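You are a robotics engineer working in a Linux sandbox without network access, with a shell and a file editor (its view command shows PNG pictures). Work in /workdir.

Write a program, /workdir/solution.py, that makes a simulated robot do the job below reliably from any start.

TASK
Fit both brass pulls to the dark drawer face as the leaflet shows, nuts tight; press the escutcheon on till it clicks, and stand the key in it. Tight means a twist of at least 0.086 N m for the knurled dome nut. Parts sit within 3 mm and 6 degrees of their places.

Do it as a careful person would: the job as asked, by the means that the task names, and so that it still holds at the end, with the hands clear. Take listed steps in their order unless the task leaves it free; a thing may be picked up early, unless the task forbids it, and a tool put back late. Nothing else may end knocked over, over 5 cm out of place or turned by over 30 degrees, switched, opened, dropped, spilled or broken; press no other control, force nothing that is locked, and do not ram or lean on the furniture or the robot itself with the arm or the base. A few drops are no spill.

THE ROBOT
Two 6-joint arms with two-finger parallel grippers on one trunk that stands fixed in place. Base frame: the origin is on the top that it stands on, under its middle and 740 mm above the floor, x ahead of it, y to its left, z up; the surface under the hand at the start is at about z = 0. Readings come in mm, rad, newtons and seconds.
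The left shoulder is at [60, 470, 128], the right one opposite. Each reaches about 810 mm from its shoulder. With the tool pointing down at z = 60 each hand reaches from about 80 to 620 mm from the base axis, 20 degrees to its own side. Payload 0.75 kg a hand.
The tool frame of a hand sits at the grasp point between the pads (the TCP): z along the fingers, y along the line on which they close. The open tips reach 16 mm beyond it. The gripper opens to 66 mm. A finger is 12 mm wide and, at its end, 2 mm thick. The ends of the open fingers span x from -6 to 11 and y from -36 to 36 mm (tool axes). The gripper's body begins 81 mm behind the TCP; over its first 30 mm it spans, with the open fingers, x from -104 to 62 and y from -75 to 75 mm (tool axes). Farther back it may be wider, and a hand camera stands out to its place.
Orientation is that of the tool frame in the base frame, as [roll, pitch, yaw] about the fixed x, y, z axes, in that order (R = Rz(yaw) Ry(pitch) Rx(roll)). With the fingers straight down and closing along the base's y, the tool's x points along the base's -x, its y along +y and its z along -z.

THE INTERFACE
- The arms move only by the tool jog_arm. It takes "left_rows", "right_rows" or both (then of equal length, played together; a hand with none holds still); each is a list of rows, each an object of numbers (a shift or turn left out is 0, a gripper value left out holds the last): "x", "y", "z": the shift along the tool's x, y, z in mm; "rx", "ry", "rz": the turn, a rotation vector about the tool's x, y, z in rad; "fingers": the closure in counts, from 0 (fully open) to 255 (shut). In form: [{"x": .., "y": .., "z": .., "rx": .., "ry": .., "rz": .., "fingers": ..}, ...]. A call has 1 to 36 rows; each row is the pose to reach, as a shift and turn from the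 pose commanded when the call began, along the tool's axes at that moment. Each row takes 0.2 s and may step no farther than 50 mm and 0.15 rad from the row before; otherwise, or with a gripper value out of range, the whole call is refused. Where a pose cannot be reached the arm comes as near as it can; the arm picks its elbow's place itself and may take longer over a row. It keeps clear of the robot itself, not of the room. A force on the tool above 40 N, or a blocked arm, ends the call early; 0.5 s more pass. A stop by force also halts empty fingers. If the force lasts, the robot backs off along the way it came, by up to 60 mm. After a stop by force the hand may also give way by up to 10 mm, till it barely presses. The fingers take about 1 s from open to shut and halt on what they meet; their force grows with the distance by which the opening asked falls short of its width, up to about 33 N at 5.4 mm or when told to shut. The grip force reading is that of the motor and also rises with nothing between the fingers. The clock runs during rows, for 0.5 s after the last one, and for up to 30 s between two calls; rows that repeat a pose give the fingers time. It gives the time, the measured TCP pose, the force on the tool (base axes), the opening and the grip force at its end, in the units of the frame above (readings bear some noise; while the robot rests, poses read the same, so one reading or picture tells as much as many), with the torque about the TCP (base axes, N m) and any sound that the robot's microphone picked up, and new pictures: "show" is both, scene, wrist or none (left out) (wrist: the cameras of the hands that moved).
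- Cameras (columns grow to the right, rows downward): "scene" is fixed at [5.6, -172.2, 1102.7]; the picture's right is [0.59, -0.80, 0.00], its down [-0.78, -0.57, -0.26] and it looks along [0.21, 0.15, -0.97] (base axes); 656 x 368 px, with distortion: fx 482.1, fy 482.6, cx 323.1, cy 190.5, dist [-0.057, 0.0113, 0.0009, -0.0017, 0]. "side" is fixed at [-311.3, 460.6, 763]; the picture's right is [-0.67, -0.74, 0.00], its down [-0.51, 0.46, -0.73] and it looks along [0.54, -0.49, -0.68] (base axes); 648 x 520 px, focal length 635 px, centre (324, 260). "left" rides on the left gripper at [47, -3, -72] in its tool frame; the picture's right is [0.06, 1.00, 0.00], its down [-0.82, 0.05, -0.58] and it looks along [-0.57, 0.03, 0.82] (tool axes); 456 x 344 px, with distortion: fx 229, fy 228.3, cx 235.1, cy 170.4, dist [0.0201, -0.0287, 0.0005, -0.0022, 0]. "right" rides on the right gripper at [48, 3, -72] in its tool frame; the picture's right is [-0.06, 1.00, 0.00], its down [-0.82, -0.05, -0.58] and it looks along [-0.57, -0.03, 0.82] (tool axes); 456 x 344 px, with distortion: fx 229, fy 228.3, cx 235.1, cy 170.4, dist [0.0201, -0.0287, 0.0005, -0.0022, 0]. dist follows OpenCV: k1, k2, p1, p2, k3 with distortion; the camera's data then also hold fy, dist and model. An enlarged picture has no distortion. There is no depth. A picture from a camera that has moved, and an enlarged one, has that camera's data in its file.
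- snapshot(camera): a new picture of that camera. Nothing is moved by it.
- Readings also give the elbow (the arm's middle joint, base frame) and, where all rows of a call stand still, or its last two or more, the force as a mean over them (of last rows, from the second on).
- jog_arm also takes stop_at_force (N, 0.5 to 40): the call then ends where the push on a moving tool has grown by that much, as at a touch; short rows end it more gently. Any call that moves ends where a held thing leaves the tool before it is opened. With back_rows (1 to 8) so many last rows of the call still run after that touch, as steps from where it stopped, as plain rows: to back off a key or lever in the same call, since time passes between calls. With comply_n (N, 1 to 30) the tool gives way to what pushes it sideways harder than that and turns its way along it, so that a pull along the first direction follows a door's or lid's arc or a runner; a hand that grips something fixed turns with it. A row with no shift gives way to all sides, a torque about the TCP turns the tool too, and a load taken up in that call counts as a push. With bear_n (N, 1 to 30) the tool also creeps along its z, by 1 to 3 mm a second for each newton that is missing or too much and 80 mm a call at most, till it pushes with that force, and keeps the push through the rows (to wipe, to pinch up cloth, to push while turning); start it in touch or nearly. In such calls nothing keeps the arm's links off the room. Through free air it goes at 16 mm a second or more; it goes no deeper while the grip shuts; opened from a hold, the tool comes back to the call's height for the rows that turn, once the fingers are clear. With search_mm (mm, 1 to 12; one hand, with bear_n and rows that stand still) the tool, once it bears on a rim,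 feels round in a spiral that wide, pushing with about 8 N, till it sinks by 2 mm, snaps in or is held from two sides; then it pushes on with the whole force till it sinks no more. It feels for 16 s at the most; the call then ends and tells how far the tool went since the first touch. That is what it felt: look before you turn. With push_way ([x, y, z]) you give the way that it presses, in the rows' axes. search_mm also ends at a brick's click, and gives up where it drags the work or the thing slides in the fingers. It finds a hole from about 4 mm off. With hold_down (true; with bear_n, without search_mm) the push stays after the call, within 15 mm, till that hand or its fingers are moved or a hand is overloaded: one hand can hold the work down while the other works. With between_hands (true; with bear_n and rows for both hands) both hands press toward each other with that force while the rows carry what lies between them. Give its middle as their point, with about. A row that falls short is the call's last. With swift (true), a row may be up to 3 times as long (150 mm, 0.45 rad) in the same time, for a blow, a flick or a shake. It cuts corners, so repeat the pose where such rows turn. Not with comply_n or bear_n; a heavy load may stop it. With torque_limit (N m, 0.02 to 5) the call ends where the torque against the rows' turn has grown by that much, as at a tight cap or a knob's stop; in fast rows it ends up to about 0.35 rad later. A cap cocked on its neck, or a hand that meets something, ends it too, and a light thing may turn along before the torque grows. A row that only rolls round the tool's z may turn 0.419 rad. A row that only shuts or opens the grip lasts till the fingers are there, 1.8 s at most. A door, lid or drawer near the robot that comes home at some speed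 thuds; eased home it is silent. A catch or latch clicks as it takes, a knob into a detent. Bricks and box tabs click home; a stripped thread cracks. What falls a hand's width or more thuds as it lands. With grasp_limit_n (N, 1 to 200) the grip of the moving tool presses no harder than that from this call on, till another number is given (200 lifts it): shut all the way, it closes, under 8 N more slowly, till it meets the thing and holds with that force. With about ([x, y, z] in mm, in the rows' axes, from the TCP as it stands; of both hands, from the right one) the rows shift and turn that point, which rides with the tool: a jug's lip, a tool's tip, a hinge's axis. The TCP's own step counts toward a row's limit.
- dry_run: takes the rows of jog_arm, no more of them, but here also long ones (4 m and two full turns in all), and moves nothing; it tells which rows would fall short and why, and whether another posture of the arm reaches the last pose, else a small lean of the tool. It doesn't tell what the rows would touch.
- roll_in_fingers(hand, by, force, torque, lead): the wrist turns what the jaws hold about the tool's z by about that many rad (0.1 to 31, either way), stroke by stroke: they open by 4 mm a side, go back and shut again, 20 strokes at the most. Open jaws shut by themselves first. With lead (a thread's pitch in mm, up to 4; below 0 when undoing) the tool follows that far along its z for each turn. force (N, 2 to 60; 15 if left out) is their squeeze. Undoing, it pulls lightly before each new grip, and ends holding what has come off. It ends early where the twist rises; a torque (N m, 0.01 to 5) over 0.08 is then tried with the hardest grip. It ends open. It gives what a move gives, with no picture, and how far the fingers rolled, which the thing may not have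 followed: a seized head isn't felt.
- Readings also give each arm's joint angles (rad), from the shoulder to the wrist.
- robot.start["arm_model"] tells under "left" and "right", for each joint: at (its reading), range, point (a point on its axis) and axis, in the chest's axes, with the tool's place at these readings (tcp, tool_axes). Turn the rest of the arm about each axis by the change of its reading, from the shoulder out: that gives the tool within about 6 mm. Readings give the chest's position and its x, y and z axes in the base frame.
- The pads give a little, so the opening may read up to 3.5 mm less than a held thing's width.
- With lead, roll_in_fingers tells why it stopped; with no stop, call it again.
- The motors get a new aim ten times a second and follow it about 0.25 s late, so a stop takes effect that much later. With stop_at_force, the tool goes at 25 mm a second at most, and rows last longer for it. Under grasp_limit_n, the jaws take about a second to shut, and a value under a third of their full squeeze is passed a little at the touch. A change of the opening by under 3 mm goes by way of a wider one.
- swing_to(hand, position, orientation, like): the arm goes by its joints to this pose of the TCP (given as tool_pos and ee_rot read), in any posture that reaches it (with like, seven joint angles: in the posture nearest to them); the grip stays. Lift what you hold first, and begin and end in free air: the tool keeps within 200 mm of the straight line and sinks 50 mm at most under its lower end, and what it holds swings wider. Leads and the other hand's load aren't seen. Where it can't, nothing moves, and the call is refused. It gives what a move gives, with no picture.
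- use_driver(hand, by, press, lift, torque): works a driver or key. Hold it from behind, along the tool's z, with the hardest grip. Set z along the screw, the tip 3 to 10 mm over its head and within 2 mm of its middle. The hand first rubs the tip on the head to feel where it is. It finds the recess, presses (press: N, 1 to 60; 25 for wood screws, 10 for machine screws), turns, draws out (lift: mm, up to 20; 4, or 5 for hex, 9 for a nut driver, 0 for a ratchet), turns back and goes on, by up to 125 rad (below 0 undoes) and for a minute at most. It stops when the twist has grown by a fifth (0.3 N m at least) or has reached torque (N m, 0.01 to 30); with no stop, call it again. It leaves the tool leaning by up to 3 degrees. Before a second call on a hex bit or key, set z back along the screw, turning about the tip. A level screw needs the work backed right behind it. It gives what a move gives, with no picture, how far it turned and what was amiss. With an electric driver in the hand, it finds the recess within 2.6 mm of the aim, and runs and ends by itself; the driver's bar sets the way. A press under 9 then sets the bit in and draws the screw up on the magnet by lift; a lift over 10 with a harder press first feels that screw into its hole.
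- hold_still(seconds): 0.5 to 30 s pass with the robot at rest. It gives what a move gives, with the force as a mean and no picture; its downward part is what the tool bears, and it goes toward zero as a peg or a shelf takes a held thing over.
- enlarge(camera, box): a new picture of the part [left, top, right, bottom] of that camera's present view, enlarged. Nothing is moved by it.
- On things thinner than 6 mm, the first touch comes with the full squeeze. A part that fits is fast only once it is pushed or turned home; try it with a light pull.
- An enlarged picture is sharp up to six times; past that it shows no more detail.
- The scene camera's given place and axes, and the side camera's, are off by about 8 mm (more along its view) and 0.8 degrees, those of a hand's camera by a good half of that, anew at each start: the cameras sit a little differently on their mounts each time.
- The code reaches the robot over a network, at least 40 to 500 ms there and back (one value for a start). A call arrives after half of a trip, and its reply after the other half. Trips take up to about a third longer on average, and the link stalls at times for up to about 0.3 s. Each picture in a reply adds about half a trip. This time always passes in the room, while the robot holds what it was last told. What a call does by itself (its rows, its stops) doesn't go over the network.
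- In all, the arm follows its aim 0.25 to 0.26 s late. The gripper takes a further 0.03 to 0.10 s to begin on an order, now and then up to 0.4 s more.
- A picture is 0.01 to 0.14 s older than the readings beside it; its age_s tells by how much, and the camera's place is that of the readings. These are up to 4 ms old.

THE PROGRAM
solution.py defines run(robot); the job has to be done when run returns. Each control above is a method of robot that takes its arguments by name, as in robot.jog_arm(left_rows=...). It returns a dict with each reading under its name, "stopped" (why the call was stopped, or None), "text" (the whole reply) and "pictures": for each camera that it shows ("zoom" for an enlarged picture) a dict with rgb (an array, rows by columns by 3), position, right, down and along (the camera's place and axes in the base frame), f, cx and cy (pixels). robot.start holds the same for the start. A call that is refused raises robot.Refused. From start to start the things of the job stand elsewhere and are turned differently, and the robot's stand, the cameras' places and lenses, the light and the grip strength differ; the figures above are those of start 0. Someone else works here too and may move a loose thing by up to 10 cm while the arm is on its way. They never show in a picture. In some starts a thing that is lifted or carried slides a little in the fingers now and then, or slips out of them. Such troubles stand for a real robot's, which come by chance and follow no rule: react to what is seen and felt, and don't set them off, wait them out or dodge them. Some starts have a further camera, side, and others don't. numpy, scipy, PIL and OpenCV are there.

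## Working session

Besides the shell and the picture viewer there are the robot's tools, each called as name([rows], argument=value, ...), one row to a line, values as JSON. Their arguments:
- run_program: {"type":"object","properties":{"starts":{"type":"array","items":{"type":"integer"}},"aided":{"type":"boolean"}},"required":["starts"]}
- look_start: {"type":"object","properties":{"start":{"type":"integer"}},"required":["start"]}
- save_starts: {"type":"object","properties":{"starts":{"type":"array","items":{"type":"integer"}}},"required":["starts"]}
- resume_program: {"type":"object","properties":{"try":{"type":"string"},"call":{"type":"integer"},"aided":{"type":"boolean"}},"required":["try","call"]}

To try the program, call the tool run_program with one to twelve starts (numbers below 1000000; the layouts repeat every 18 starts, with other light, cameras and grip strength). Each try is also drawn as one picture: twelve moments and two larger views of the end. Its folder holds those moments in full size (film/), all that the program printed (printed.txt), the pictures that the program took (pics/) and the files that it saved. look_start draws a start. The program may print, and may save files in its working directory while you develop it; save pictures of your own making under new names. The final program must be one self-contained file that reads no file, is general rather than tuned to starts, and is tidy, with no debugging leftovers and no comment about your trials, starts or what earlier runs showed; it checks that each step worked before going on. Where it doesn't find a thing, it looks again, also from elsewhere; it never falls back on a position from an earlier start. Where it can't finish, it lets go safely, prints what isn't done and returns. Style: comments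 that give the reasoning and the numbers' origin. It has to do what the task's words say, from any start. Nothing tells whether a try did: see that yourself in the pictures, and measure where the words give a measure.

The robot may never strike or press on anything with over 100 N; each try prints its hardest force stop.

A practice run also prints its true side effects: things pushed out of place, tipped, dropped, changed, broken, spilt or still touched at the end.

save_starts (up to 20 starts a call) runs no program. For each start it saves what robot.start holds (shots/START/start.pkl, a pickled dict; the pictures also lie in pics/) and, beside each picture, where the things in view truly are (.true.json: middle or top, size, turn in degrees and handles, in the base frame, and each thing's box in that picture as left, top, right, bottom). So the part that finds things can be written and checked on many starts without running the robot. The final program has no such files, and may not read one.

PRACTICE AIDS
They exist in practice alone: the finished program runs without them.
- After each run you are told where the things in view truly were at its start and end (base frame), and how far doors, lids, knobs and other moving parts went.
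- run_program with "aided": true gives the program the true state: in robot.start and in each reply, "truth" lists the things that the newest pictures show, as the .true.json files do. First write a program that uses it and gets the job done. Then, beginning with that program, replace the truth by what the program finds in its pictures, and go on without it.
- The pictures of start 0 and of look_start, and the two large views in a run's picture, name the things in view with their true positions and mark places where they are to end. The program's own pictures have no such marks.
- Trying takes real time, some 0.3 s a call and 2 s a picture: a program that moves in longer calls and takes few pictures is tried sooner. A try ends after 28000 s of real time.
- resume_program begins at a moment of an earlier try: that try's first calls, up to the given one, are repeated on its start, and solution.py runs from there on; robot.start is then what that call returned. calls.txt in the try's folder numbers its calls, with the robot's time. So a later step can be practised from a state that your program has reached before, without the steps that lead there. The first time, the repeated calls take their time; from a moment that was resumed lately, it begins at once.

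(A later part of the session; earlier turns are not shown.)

View /workdir/runs/028_start66/film.png

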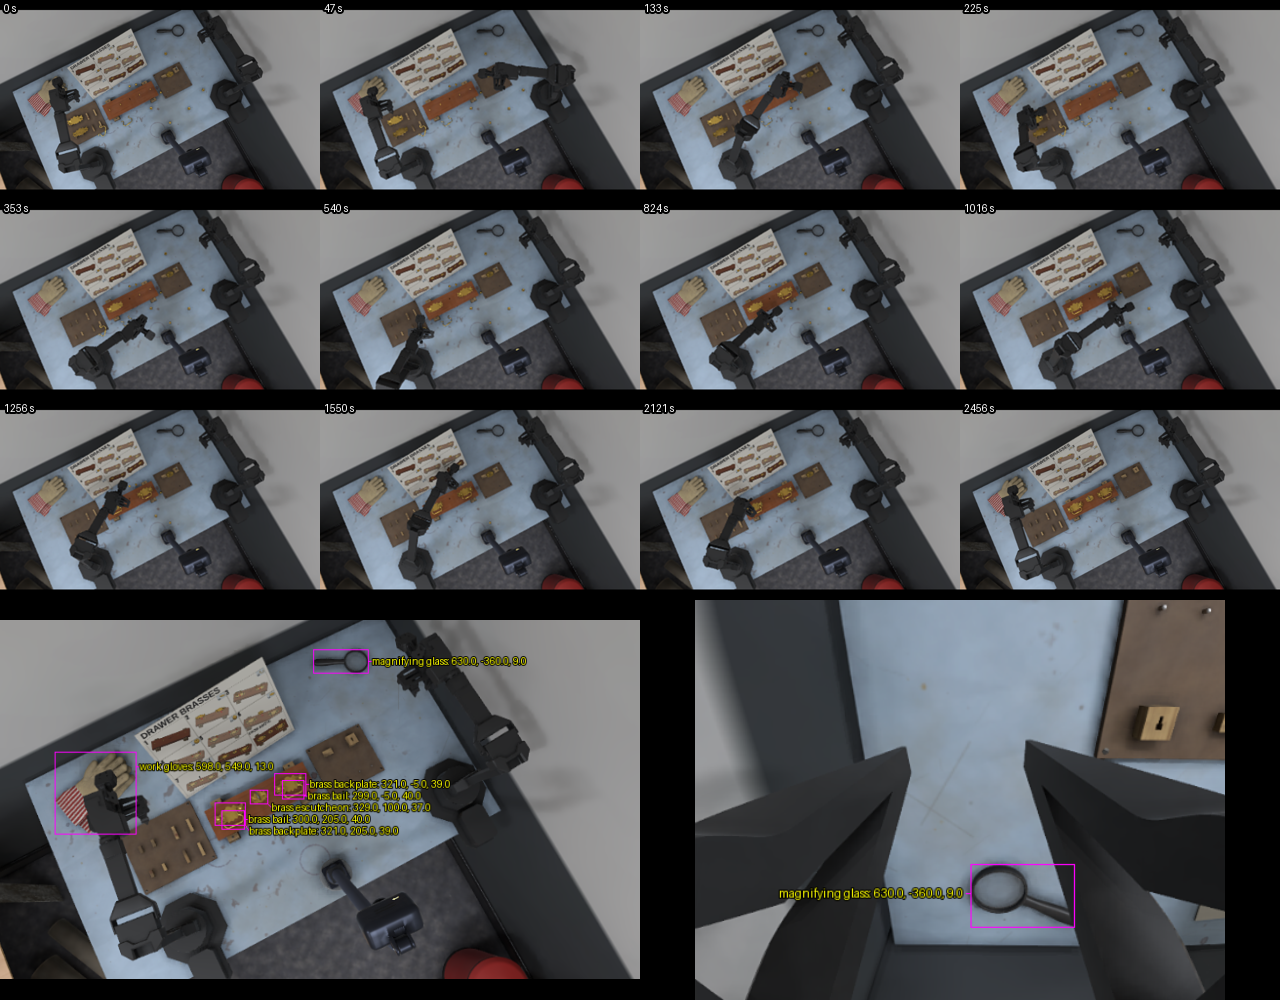

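```bash
cd /workdir; grep -v "settle\|sink\|roll\|lower left" runs/028_start66/log.txt | sed -n 1,190p | cut -c1-170
```

```text
[98 165]  sighted [584. 674.  55.] 16 -> 559,649/66 579,655/66 541,640/56
[101 168]  identify ['key'] [579. 655.  55.] -> 0.27 key [585.8 677.   12.5] y25 t7
[104 178]  sighted [584. 674.  55.] 16 -> 532,603/10 536,638/65 555,644/66 517,634/42 575,650/66 594,657/63
[107 181]  identify ['key'] [594. 657.  55.] -> 0.25 key [594.8 632.2   9.3] y26 t2
[109 189]  sighted [584. 674.  55.] 16 -> 559,648/64 582,646/47 568,676/15 548,625/26
[112 195]  sighted [ 370. -248.   55.] 16 -> 365,-245/25
[115 198]  identify ['key'] [ 366. -245.   55.] -> 0.88 key [ 366.5 -246.9   12.8] y91 t0
[115 198]   keyway [ 366.5 -246.9   12.8] y91 t0 2 205
[115 198]   keyway [ 366.5 -246.9   12.8] y-89 t0 2 271
[115 198] stock b271,475/105 b362,-197/53 b208,188/69 b101,-204/19 b277,-90/16 b354,479/107 b211,13/19 b168,-346/19 b223,353/76 b404,75/16 b76,-55/17 b502,-239/20 b394,28
[115 198] face [310.9 108.5  36. ] y-89 t0 cpu 17
[115 198] CHECK backplate
[118 204]  sighted [354. 479.  10.] 107 -> 355,479/111
[121 207]  identify ['bac', 'bai', 'esc'] [356. 479.  10.] -> 0.91 backplate [352.9 477.2  18.9] y-94 t2
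[121 207]  PICK backplate left [352.9 477.2  18.9] y-94 t2 tool t2 q5 1.6
[125 214]    fit pick backplate [352.6 476.6  18.5] y-94 t2 0.91
[132 227]    shut 49.1
[133 228]   held [ 3.  -2.  11.1] y-180 t179 gap 49.1 29.7
[133 228] CHECK mount
[133 228]  MOUNT backplate left [312.6 213.6  36. ]
[135 233]    fit in_hand backplate [312.3 173.9  91. ] y-88 t1 0.95
[135 233]   in hand moved [ 1.  -0.2 -0.5] [-1.   0.1 -0.2] gap 49.1
[150 255]    fit is_seen backplate [312.8 213.7  35.9] y-89 t0 0.99
[151 257] DONE backplate t=257
[151 257] CHECK backplate
[153 261]  sighted [272. 475.  10.] 105 -> 274,478/109
[156 264]  identify ['bac', 'bai', 'esc'] [274. 478.  10.] -> 0.77 backplate [271.6 476.1  18.7] y-91 t23
[156 264]   ways square_grips 0 best 99.0
[156 264]   ways tipped_grips 18 best 1.2
[156 264]  PICK backplate left [271.6 476.1  18.7] y-91 t23 tool t20 q5 1.5
[160 272]    fit pick backplate [271.5 475.6  18.5] y-91 t23 0.90
[171 291]    shut 25.4
[172 292]   held [24.1 -1.7 13.2] y180 t176 gap 25.4 30.3
[172 292]  PUT backplate left [155.7  91.2   3.5] y-73 t4 tool t-0
[178 308] CHECK backplate
[178 308]  PICK backplate left [154.9  92.    0. ] y-73 t0 tool t-0 q5 -0.1
[182 311]    fit pick backplate [155.   94.1   0.2] y-71 t0 0.13
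[182 311] TROUBLE the backplate is not where it was seen
[182 311] CHECK free_hands
[184 314] CHECK backplate
[186 317]  sighted [155.  92.   1.] 104 -> 147,112/98
[189 320]  identify ['bac', 'bai', 'esc'] [147. 113.  10.] -> 0.99 backplate [148.2 115.5  -0.1] y-72 t1
[189 320]   ways square_grips 1 best 0.3
[189 320]  PICK backplate left [148.2 115.5  -0.1] y-72 t1 tool t1 q5 -0.1
[193 328]    fit pick backplate [148.3 115.1   0. ] y-72 t0 0.99
[198 338]    shut 0.2
[200 341] TROUBLE the fingers shut to 0.2 mm, which is not a backplate
[200 341] CHECK free_hands
[203 344] CHECK backplate
[205 348]  sighted [148. 115.   1.] 104 -> 157,117/99
[208 351]  identify ['bac', 'bai', 'esc'] [158. 118.  10.] -> 0.97 backplate [155.3 118.2  -0.2] y-74 t2
[208 351]   ways square_grips 1 best 0.1
[208 351]  PICK backplate left [155.3 118.2  -0.2] y-74 t2 tool t2 q5 -0.1
[212 357]    fit pick backplate [155.7 118.3   0. ] y-74 t2 0.98
[217 367]    shut 0.0
[219 370] TROUBLE the fingers shut to 0.0 mm, which is not a backplate
[219 370] CHECK free_hands
[222 374] CHECK backplate
[224 375]  sighted [155. 118.   1.] 104 -> 185,138/120
[226 379]  sighted [155. 118.   1.] 104 -> 187,136/121
[229 382]  identify ['bac', 'bai'] [187. 137.  10.] -> 0.96 backplate [179.6 124.2  -0.6] y-74 t1
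[229 382]   ways square_grips 1 best 0.1
[229 382]  PICK backplate left [179.6 124.2  -0.6] y-74 t1 tool t1 q5 -0.0
[233 387]    fit pick backplate [180.  124.5  -0.3] y-74 t0 0.97
[238 396]    shut 49.0
[239 398]   held [ 4.4 -2.  13.7] y180 t180 gap 49.0 30.1
[239 398] CHECK mount
[239 398]  MOUNT backplate left [317.2   3.6  36. ]
[241 402]    fit in_hand backplate [260.2 -52.9  96.8] y-89 t0 0.97
[241 402]   in hand moved [ 0.3 -0.2 -0.4] [ 0.4 -0.5 -0. ] gap 49.0
[258 427]    fit is_seen backplate [317.3   2.6  36. ] y-89 t0 0.99
[259 429] DONE backplate t=429
[259 429] CHECK bail
[261 433]  sighted [223. 353.  10.] 76 -> 225,353/80
[264 435]  identify ['bac', 'bai', 'esc'] [225. 353.  10.] -> 0.95 bail [228.1 367.   16.8] y-34 t16
[265 435]   ways square_grips 1 best 5.2
[265 435]  PICK bail left [228.1 367.   16.8] y-34 t16 tool t16 q5 -0.7
[269 443]    fit pick bail [227.6 367.1  17.4] y-34 t16 0.97
[282 464]    shut 0.0
[283 465]    !! ['stopped in row 1 (left hand): the held thing left the tool; the commanded pose is now the measured one']
[283 465] TROUBLE the left arm stopped: stopped in row 1 (left hand): the held thing left the tool; the commanded pose is now the measured one
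[283 465] CHECK free_hands
[286 469] CHECK bail
[289 472]  sighted [220. 355.  14.] 71 -> 222,354/79
[292 476]  identify ['bac', 'bai', 'esc'] [223. 354.  10.] -> 0.95 bail [225.8 368.1  15.6] y-33 t20
[292 476]   ways square_grips 0 best 99.0
[380 476]   ways tipped_grips 132 best 1.6
[380 476]  PICK bail left [225.8 368.1  15.6] y-33 t20 tool t10 q5 -0.4
[385 507]    fit pick bail [225.6 367.9  15.7] y-33 t20 0.95
[391 517]    shut 0.0
[393 520] TROUBLE the fingers shut to 0.0 mm, which is not a bail
[393 520] CHECK free_hands
[396 524] CHECK bail
[399 527]  sighted [217. 356.  14.] 70 -> 211,353/74
[402 531]  identify ['bac', 'bai', 'esc'] [211. 354.  10.] -> 0.94 bail [218.1 367.2   8.2] y-31 t10
[403 531]   ways square_grips 1 best 6.3
[403 531]  PICK bail left [218.1 367.2   8.2] y-31 t10 tool t10 q5 -0.3
[407 537]    fit pick bail [218.  367.3   8.4] y-31 t10 0.94
[414 549]    shut 0.0
[416 552] TROUBLE the fingers shut to 0.0 mm, which is not a bail
[416 552] CHECK free_hands
[419 555] CHECK bail
[422 559]  sighted [211. 356.   9.] 71 -> 187,331/73
[425 562]  identify ['bac', 'bai', 'esc'] [187. 331.  10.] -> 0.95 bail [177.2 320.4   6.6] y140 t10
[427 562]   ways square_grips 1 best 4.2
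[427 562]  PICK bail left [177.2 320.4   6.6] y140 t10 tool t10 q5 -0.4
[431 569]    fit pick bail [177.4 320.2   6.4] y140 t10 0.98
[440 584]    shut 0.2
[442 586] TROUBLE the fingers shut to 0.2 mm, which is not a bail
[442 586] CHECK free_hands
[445 590] CHECK bail
[448 594]  sighted [186. 331.  10.] 72 -> 175,340/69
[451 597]  identify ['bac', 'bai', 'esc'] [176. 341.  10.] -> 0.96 bail [162.1 332.3   3.4] y117 t3
[453 597]  PICK bail left [162.1 332.3   3.4] y117 t3 tool t3 q5 0.2
[457 604]    fit pick bail [161.9 332.6   3.2] y117 t3 0.97
[466 619]    shut 0.0
[468 622] TROUBLE the fingers shut to 0.0 mm, which is not a bail
[468 622] CHECK free_hands
[471 626] CHECK bail
[474 629]  sighted [174. 338.   5.] 72 -> 181,347/70
[477 632]  identify ['bac', 'bai', 'esc'] [181. 347.  10.] -> 0.97 bail [166.2 339.3   3. ] y108 t3
[477 632]   ways square_grips 0 best 99.0
[490 632]   ways tipped_grips 10 best 1.8
[490 632]  PICK bail left [166.2 339.3   3. ] y108 t3 tool t3 q5 1.8
[494 646]    fit pick bail [165.9 339.2   2.6] y108 t3 0.96
[501 658]    shut 6.5
[502 659]   held [-20.8 -31.    9.8] y-90 t179 gap 6.5 29.8
[502 659]  PUT bail left [180.7 -40.7   7.1] y-69 t1 tool t-0
[509 678] CHECK bail
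[509 678]  PICK bail left [179.3 -41.    4. ] y-69 t0 tool t-0 q5 -0.3
[513 684]    fit pick bail [179.1 -37.5   3.9] y-66 t0 0.92
[518 693]    shut 0.4
[520 696] TROUBLE the fingers shut to 0.4 mm, which is not a bail
[520 696] CHECK free_hands
[523 699] CHECK bail
[526 708]  sighted [167. -46.   4.] 72 -> 165,-45/71
[529 711]  identify ['bac', 'bai', 'esc'] [166. -45.  10.] -> 0.95 bail [178.6 -37.3   2.5] y-65 t3
[529 711]   ways square_grips 0 best 99.0
[529 711]   ways tipped_grips 77 best 0.8
[529 711]  PICK bail left [178.6 -37.3   2.5] y-65 t3 tool t3 q5 -0.3
[534 724]    fit pick bail [178.8 -37.7   2.8] y-65 t3 0.94
[544 741]    shut 4.2
[545 742]   held [19.1 38.   9.2] y180 t179 gap 4.2 29.2
[545 742]  PUT bail left [203.5 118.2   7.6] y-21 t2 tool t-0
[551 755] CHECK bail
[551 755]  PICK bail left [202.7 118.7   4. ] y-21 t0 tool t-0 q5 -1.0
[555 758]    fit pick bail [205.8 120.3   3.7] y-27 t0 0.95
[561 768]    shut 6.6
[562 770]   held [ 2.4 38.  10.5] y180 t180 gap 6.6 30.1
[562 770] CHECK mount
[562 770]  MOUNT bail left [317.2   3.6  40. ]
[564 774]    fit in_hand bail [258.5 -53.2  73.8] y-89 t2 0.96
[564 774]   in hand moved [ 0.3 -0.1  1.4] [ 1.2 -1.4  0.1] gap 6.6
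[574 788]    fit is_seen bail [317.2   2.   40. ] y-89 t0 0.95
[575 790] DONE bail t=790
[575 790] CHECK bail
[578 797]  sighted [ 362. -198.   10.] 53 -> 362,-197/54
[581 800]  identify ['bac', 'bai', 'esc'] [ 362. -197.   10.] -> 0.93 escutcheon [ 359.7 -197.9    9.9] y-91 t1
[584 808]  sighted [208. 188.  10.] 69 -> 210,190/69
[587 811]  identify ['bac', 'bai', 'esc'] [211. 190.  10.] -> 0.97 bail [224.8 191.3   3. ] y-77 t3
[587 811]  PICK bail left [224.8 191.3   3. ] y-77 t3 tool t2 q5 0.2
[591 817]    fit pick bail [224.8 191.2   2.8] y-78 t3 0.96
[598 829]    shut 6.9
[599 830]   held [ 3.  38.  10.6] y179 t180 gap 6.9 30.4
[599 830] CHECK mount
[599 830]  MOUNT bail left [312.6 213.6  40. ]
[601 835]    fit in_hand bail [392.  210.2  74.1] y-89 t2 0.96
[601 835]   in hand moved [-0.5 -0.   0.9] [ 0.5 -1.3  0.5] gap 6.9
[612 854]    !! ['stopped in row 5 (left hand): the held thing left the tool; the commanded pose is now the measured one']
[612 854] TROUBLE the left arm stopped: stopped in row 5 (left hand): the held thing left the tool; the commanded pose is now the measured one
[612 854] CHECK free_hands
[617 860] CHECK bail
[623 867]    fit is_seen bail [313.6 212.6  40. ] y-89 t0 0.93
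[624 869] DONE bail t=869
[624 869] CHECK collar
[627 875]  sighted [ 168. -346.   10.] 20 -> 169,-345/19
[630 877]  identify ['col', 'nut'] [ 169. -345.   10.] -> 0.91 collar [ 169.  -345.4    0.3] y0 t0
[630 877]   ways square_grips 0 best 99.0
[661 877]   ways tipped_grips 16 best 0.8
[661 877]  PICK collar right [ 169.  -345.4    0.3] y0 t0 tool t14 q5 0.2
[665 894]    fit pick collar [ 169.2 -345.5   -0. ] y0 t0 0.91
[674 909]    shut 17.1
[675 910]   held [ 0.9  0.  21.1] y-149 t166 gap 17.1 29.8
[675 910]  PUT collar right [167.5 -67.5  -0.4] y30 t0 tool t14
[681 923] CHECK collar
[684 926]  sighted [167. -69.  12.] 18 -> 166,-69/19
[687 929]  identify ['col', 'nut'] [167. -69.  10.] -> 0.93 collar [166.9 -69.   -0.3] y0 t0
[687 929]  PICK collar right [166.9 -69.   -0.3] y0 t0 tool t-0 q5 -0.3
[691 936]    fit pick collar [167.2 -68.9  -0.4] y0 t0 0.96
[695 943]    shut 16.2
```

```bash
cd /workdir; awk -F'[][ ]+' '$2>=189 && $2<=240 || $2>=265&&$2<=283 || $2>=380&&$2<=562' runs/028_start66/log.txt | grep -v "CHECK\|sighted\|identify\|ways" | cut -c1-150
```

```text
[189 320]  PICK backplate left [148.2 115.5  -0.1] y-72 t1 tool t1 q5 -0.1
[193 328]    fit pick backplate [148.3 115.1   0. ] y-72 t0 0.99
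[195 332]    settle in 1 [ 0.4 -5.  14.1]
[196 334]    sink 10.4 [-0.1 -2.2  4.3] [-1  4  2]
[197 336]    sink 6.3 [-0.7 -0.5 -2. ] [0 4 1]
[197 336]    lower left -2.0
[198 338]    shut 0.2
[200 341] TROUBLE the fingers shut to 0.2 mm, which is not a backplate
[208 351]  PICK backplate left [155.3 118.2  -0.2] y-74 t2 tool t2 q5 -0.1
[212 357]    fit pick backplate [155.7 118.3   0. ] y-74 t2 0.98
[214 361]    settle in 1 [ 1.6 -3.8 13.6]
[215 363]    sink 10.3 [ 1.8 -1.4  2.8] [0 2 2]
[216 365]    sink 5.0 [ 0.5  0.6 -2.3] [-1  3  0]
[216 365]    lower left -2.3
[217 367]    shut 0.0
[219 370] TROUBLE the fingers shut to 0.0 mm, which is not a backplate
[229 382]  PICK backplate left [179.6 124.2  -0.6] y-74 t1 tool t1 q5 -0.0
[233 387]    fit pick backplate [180.  124.5  -0.3] y-74 t0 0.97
[235 391]    settle in 1 [ 2.6 -4.7 14.6]
[236 393]    sink 10.5 [ 1.6 -2.4  3.8] [-1  3  1]
[237 395]    sink 5.8 [ 1.6 -0.8 -2.4] [0 2 2]
[237 395]    lower left -2.4
[238 396]    shut 49.0
[239 398]   held [ 4.4 -2.  13.7] y180 t180 gap 49.0 30.1
[239 398]  MOUNT backplate left [317.2   3.6  36. ]
[265 435]  PICK bail left [228.1 367.   16.8] y-34 t16 tool t16 q5 -0.7
[269 443]    fit pick bail [227.6 367.1  17.4] y-34 t16 0.97
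[277 456]    settle in 7 [ 5.  -4.6 12.8]
[278 458]    sink 3.2 [ 5.  -3.5  9.2] [-1  2  2]
[279 460]    sink 3.2 [ 3.8 -2.3  5.1] [-1  3  0]
[280 461]    sink 3.2 [ 2.2 -0.   1.5] [0 3 0]
[281 463]    sink 1.5 [ 0.5  1.2 -1. ] [0 4 0]
[281 463]    lower left -1.0
[282 464]    shut 0.0
[283 465]    !! ['stopped in row 1 (left hand): the held thing left the tool; the commanded pose is now the measured one']
[283 465] TROUBLE the left arm stopped: stopped in row 1 (left hand): the held thing left the tool; the commanded pose is now the measured one
[380 476]  PICK bail left [225.8 368.1  15.6] y-33 t20 tool t10 q5 -0.4
[385 507]    fit pick bail [225.6 367.9  15.7] y-33 t20 0.95
[386 510]    settle in 0 [ 4.9 -5.4 14.7]
[387 512]    sink 3.8 [ 4.  -4.4 10. ] [-1  2  2]
[388 513]    sink 3.8 [ 3.1 -3.6  6.1] [-1  1  0]
[389 515]    sink 3.8 [ 1.4 -1.6  1.8] [-1  1  2]
[390 516]    sink 1.8 [ 0.5 -0.5 -0.4] [-2  2  0]
[390 516]    lower left -0.4
[391 517]    shut 0.0
[393 520] TROUBLE the fingers shut to 0.0 mm, which is not a bail
[403 531]  PICK bail left [218.1 367.2   8.2] y-31 t10 tool t10 q5 -0.3
[407 537]    fit pick bail [218.  367.3   8.4] y-31 t10 0.94
[409 541]    settle in 1 [ 4.1 -5.1 11.6]
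[410 543]    sink 3.1 [ 4.1 -5.2  8.3] [-1  0  1]
[411 544]    sink 3.1 [ 1.8 -3.1  4.2] [0 2 0]
[412 546]    sink 3.1 [ 1.  -2.1  0.4] [-1  0  1]
[413 547]    sink 0.4 [-0.5 -0.4 -0.9] [-2  2 -1]
[413 547]    lower left -0.9
[414 549]    shut 0.0
[416 552] TROUBLE the fingers shut to 0.0 mm, which is not a bail
[427 562]  PICK bail left [177.2 320.4   6.6] y140 t10 tool t10 q5 -0.4
[431 569]    fit pick bail [177.4 320.2   6.4] y140 t10 0.98
[434 575]    settle in 2 [ 5.3 -5.5 13.3]
[435 576]    sink 3.0 [ 5.2 -5.  10.2] [-2  1  2]
[436 578]    sink 3.0 [ 4.8 -4.6  7.6] [-1  2  2]
[437 579]    sink 3.0 [ 3.1 -2.8  4.2] [-1  0  1]
[438 581]    sink 3.0 [ 2.6 -1.4  1. ] [1 1 1]
[439 582]    sink 1.0 [ 2.  -1.1  0. ] [-2  0  0]
[439 582]    lower left 0.0
[440 584]    shut 0.2
[442 586] TROUBLE the fingers shut to 0.2 mm, which is not a bail
[453 597]  PICK bail left [162.1 332.3   3.4] y117 t3 tool t3 q5 0.2
[457 604]    fit pick bail [161.9 332.6   3.2] y117 t3 0.97
[460 610]    settle in 2 [ 6.7 -7.  14.1]
[461 612]    sink 3.0 [ 6.1 -7.  11.7] [-1  0  2]
[462 613]    sink 3.0 [ 5.1 -5.6  7.8] [-1  2  0]
[463 615]    sink 3.0 [ 3.6 -4.5  3.9] [-2  2  1]
[464 616]    sink 3.0 [ 2.9 -3.9  2.6] [-7  4 16]
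[465 618]    sink 3.0 [ 3.  -3.8  2.6] [-9  6 20]
[465 618]    lower left 2.6
[466 619]    shut 0.0
[468 622] TROUBLE the fingers shut to 0.0 mm, which is not a bail
[490 632]  PICK bail left [166.2 339.3   3. ] y108 t3 tool t3 q5 1.8
[494 646]    fit pick bail [165.9 339.2   2.6] y108 t3 0.96
[496 650]    settle in 1 [ 4.8 -6.2 13.2]
[497 652]    sink 3.6 [ 4.7 -5.3  8.4] [0 3 1]
[498 653]    sink 3.6 [ 2.8 -4.7  5.4] [-2  1  0]
[499 655]    sink 3.6 [ 2.1 -2.9  0.7] [0 3 1]
[500 656]    sink 2.8 [-0.2 -0.9 -2.6] [-3  3  1]
[500 656]    lower left -2.6
[501 658]    shut 6.5
[502 659]   held [-20.8 -31.    9.8] y-90 t179 gap 6.5 29.8
[502 659]  PUT bail left [180.7 -40.7   7.1] y-69 t1 tool t-0
[506 674]    sink 13.7 [ -53.  -337.7    0.3] [0 2 2]
[506 674]    lower left 0.0
[509 678]  PICK bail left [179.3 -41.    4. ] y-69 t0 tool t-0 q5 -0.3
[513 684]    fit pick bail [179.1 -37.5   3.9] y-66 t0 0.92
[516 689]    settle in 2 [ 0.4 -2.7 14.4]
[517 692]    sink 16.4 [-0.  -0.1  1.5] [0 4 1]
[517 692]    lower left 1.5
[518 693]    shut 0.4
[520 696] TROUBLE the fingers shut to 0.4 mm, which is not a bail
[529 711]  PICK bail left [178.6 -37.3   2.5] y-65 t3 tool t3 q5 -0.3
[534 724]    fit pick bail [178.8 -37.7   2.8] y-65 t3 0.94
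[542 737]    settle in 7 [ 0.7 -2.4 13.9]
[543 739]    sink 16.2 [ 0.   2.1 -4.2] [-1 13  0]
[543 739]    lower left -4.2
[544 741]    shut 4.2
[545 742]   held [19.1 38.   9.2] y180 t179 gap 4.2 29.2
[545 742]  PUT bail left [203.5 118.2   7.6] y-21 t2 tool t-0
[548 750]    sink 9.6 [ 52.6 147.2  -3.8] [-1  4  2]
[548 750]    lower left -3.6
[551 755]  PICK bail left [202.7 118.7   4. ] y-21 t0 tool t-0 q5 -1.0
[555 758]    fit pick bail [205.8 120.3   3.7] y-27 t0 0.95
[558 763]    settle in 2 [ 0.5 -4.  15. ]
[559 766]    sink 12.7 [-1.2 -0.4  2.4] [-1  3  2]
[560 767]    sink 4.4 [-1.2 -0.1 -2. ] [0 2 3]
[560 767]    lower left -2.0
[561 768]    shut 6.6
[562 770]   held [ 2.4 38.  10.5] y180 t180 gap 6.6 30.1
[562 770]  MOUNT bail left [317.2   3.6  40. ]
```

```bash
cd /workdir; cat src/60_calibration.py
```

```text
# ---------------------------------------------------------------- calibration
# The hand truly lies several degrees from where it is read, because each joint's zero
# and the camera's mount are a little off. Those errors stay the same during the job, so
# they are fitted once: the mount to the fingers' outline, the rest to the drawer face.

def finger_edges(views):
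    """Outline of the open fingers. They are all that stays dark in every picture."""
    light = np.max([view.light for view in views], axis=0)
    bare = copy.copy(views[0])
    bare.hidden = np.zeros_like(bare.hidden)
    dark = opened(light < 0.52 * np.median(light[:100]), 3)
    return bare.outline(dark, image=light)


def finger_misfit(arm, edges, mount):
    """Pixels by which the edges near the tips miss the fingers' known outline."""
    right = edges[:, 0] > arm.whole.lens[0, 2]
    rims = [arm.whole.pixels(finger_rim(WIDEST, side), mount) for side in (-1, 1)]
    return np.where(right, line_distance(edges, rims[1]), line_distance(edges, rims[0]))


def fit_mount(arm, views):
    """Sets the camera's mount from the fingers alone; gives the edges that it used."""
    edges = finger_edges(views)
    tips = arm.whole.pixels([(3, -WIDEST / 2, TIPS), (3, WIDEST / 2, TIPS)], arm.mount)
    edges = edges[np.linalg.norm(edges[:, None] - tips, axis=2).min(1) < 55]
    if len(edges) < 100:
        raise Trouble(f"the {arm.name} camera does not show its fingers")
    x, _ = robust_fit(lambda x: finger_misfit(arm, edges, arm.mount.moved(x[:3], x[3:])),
                      np.zeros(6), [6] * 3 + [0.012] * 3, [20, 12, 8, 5, 3, 2, 1, 1, 0.5, 0.5])
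    arm.mount = arm.mount.moved(x[:3], x[3:])
    for view in views:
        view.camera = arm.tool_at(view.joints) @ arm.mount
        arm.hide_fingers(view, WIDEST)
    return edges


def balance_colours(arm, views):
    """Sets the camera's colour gains so that the bench, the bluest thing on it, always reads alike."""
    grid = np.stack(np.meshgrid(np.arange(-20, 700, 10.0), np.arange(-550, 551, 10.0), [0.0]), -1)
    colours = np.concatenate([rgb[plain] for rgb, plain in
                              (view.sample(view.rgb, view.pixels(grid)) for view in views)])
    colours = colours[colours.mean(1) > 70]
    colours = colours / colours[:, 1:2]
    blue = colours[:, 2] - colours[:, 0]
    arm.balance = (0.91, 1, 1.1) / np.median(colours[blue > np.median(blue)], axis=0)
    for view in views:
        view.balance = arm.balance


def face_patch(view):
    """The drawer face's pixels. Its drawings on the leaflet are far smaller."""
    mask = np.zeros(view.red.shape, np.uint8)
    for patch in patches(opened(view.red & ~view.hidden, 3), 900):
        ground = view.ground(patch, FACE_HEIGHT)
        depth = (ground - view.camera.p) @ view.camera.R[:, 2]
        area = np.sum(depth ** 3) / view.lens[0, 0] ** 2 / (view.camera.p[2] - FACE_HEIGHT)
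        if area > 7000 and np.median(ground[:, 0]) < 450:
            cv2.fillConvexPoly(mask, cv2.convexHull(np.int32(patch)), 1)
    return mask > 0


def rough_face(views):
    """The drawer face's pose to within a few centimetres."""
    points = [view.ground(np.argwhere(face_patch(view))[::20, ::-1], FACE_HEIGHT) for view in views]
    if sum(map(len, points)) < 200:
        raise Trouble("the drawer face is not in view")
    cells = np.unique(np.concatenate(points)[:, :2] // 8, axis=0) * 8 + 4
    along = np.linalg.eigh(np.cov(cells.T))[1][:, 1]
    along *= -np.sign(along[1])
    return level(*cells.mean(0), FACE_HEIGHT, np.arctan2(along[1], along[0]))


def face_edges(view, face, reach):
    """Pixels on those top edges of the face that stand out against what lies below."""
    corners = rectangle(-FACE_HALF[0], FACE_HALF[0], -FACE_HALF[1], FACE_HALF[1])
    eye, found = face.inverse()(view.camera.p)[:2], []
    for a, b in zip(corners, np.roll(corners, -1, 0)):
        outward = unit((b[1] - a[1], a[0] - b[0]))
        if (eye - a) @ outward > -5:
            continue
        flat = np.linspace(a, b, int(length(b - a) / 4))[1:-1]
        here, ahead = (view.pixels(face(np.c_[p, np.zeros(len(p))])) for p in (flat, flat + unit(b - a)))
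        normals = unit(ahead - here)[:, ::-1] * (-1, 1)
        inner, plain = view.sample(view.red, here - (reach + 2) * normals)
        points, good = view.sharpen(here[inner & plain], normals[inner & plain], reach)
        found.append(points[good])
    return np.concatenate(found) if found else np.zeros((0, 2))


def face_miss(face, camera, rays):
    seen = face.inverse() @ camera
    beyond = np.abs(np.concatenate(crossing(seen.p, rays @ seen.R.T, [0.0]), axis=1)) - FACE_HALF
    return beyond.max(1)


def calibrate(arms, views, fingers, face, rounds):
    """Fits joint offsets, mounts and the face's pose to the arms' views; gives the pose.

    rounds lists how far, in pixels, edges are sought from where they are expected;
    with None the face's whole coloured patch is used."""
    # For each arm: six joints' zeros, the mount's shift and turn, the foot's shift and lean.
    own_spread = [0.03] * 3 + [0.06, 0.04, 0.04] + [3] * 3 + [0.012] * 3 + [6, 6, 3] + [0.003] * 2
    spread = np.r_[[30, 30, 0.1], own_spread * 2]
    mounts = [arm.mount for arm in arms]
    x = np.r_[face.p[:2], face.yaw, *(np.r_[arm.offsets, np.zeros(6), arm.base.p - arm.shoulder,
                                            turn_of(arm.base.R)[:2]] for arm in arms)]
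    centre = np.r_[x[:3], np.zeros(len(x) - 3)]

    def apply(x):
        for arm, mount, own in zip(arms, mounts, x[3:].reshape(2, -1)):
            arm.offsets, arm.mount = own[:6], mount.moved(own[6:9], own[9:12])
            arm.base = Pose(p=arm.shoulder).moved(own[12:15], (*own[15:], 0))
        return level(x[0], x[1], FACE_HEIGHT, x[2])

    def sights(view, face, reach):
        """(rays, stud or None for the face's edge) for what a view shows."""
        if reach is None:
            return [(view.local_rays(thinned(view.outline(face_patch(view), 1), 60)), None)] * (view.zoom < 1.2)
        found = [(view.local_rays(face_edges(view, face, round(reach * view.zoom))), None)]
        for stud in (face.moved(face.R @ at) for at in STUDS):
            if length(stud.p - view.camera.p) < 300:
                rays = view.local_rays(view.edges("brass"))
                found.append((thinned(rays[np.abs(miss_of(STUD, stud, view.camera, rays)) < reach / 2], 40), stud))
        return [(rays, stud and face.inverse()(stud.p)) for rays, stud in found]

    def arm_misfit(n, face):
        arm, misses = arms[n], []
        for view, seen in zip(views[arm], shown[n]):
            camera = arm.tool_at(view.joints) @ arm.mount
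            for rays, stud in seen:
                miss = (face_miss(face, camera, rays) if stud is None
                        else miss_of(STUD, Pose(p=face(stud)), camera, rays))
                # As an angle, in pixels, so that far views count for less.
                misses.append(miss * 229 * np.abs(rays @ camera.R[2]) / (camera.p[2] - FACE_HEIGHT))
        return np.concatenate(misses + [finger_misfit(arm, fingers[arm], arm.mount)])

    def misfit(x):
        face = apply(x)
        keys = [x[:3].tobytes() + own.tobytes() for own in x[3:].reshape(2, -1)]
        for n, key in enumerate(keys):
            if (n, key) not in known:
                known[n, key] = arm_misfit(n, face)
        return np.concatenate([known[n, key] for n, key in enumerate(keys)])

    for reach in rounds:
        known = {}
        shown = [[[s for s in sights(view, face, reach) if len(s[0])] for view in views[arm]] for arm in arms]
        scales = [20, 12, 8, 5, 3, 2] if reach is None else [reach / 2, reach / 4, reach / 8]
        x, misses = robust_fit(misfit, x, spread, scales, centre)
        face = apply(x)
        for arm in arms:
            for view in views[arm]:
                view.camera = arm.tool_at(view.joints) @ arm.mount
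    return face, float(np.median(np.abs(misses)))
```

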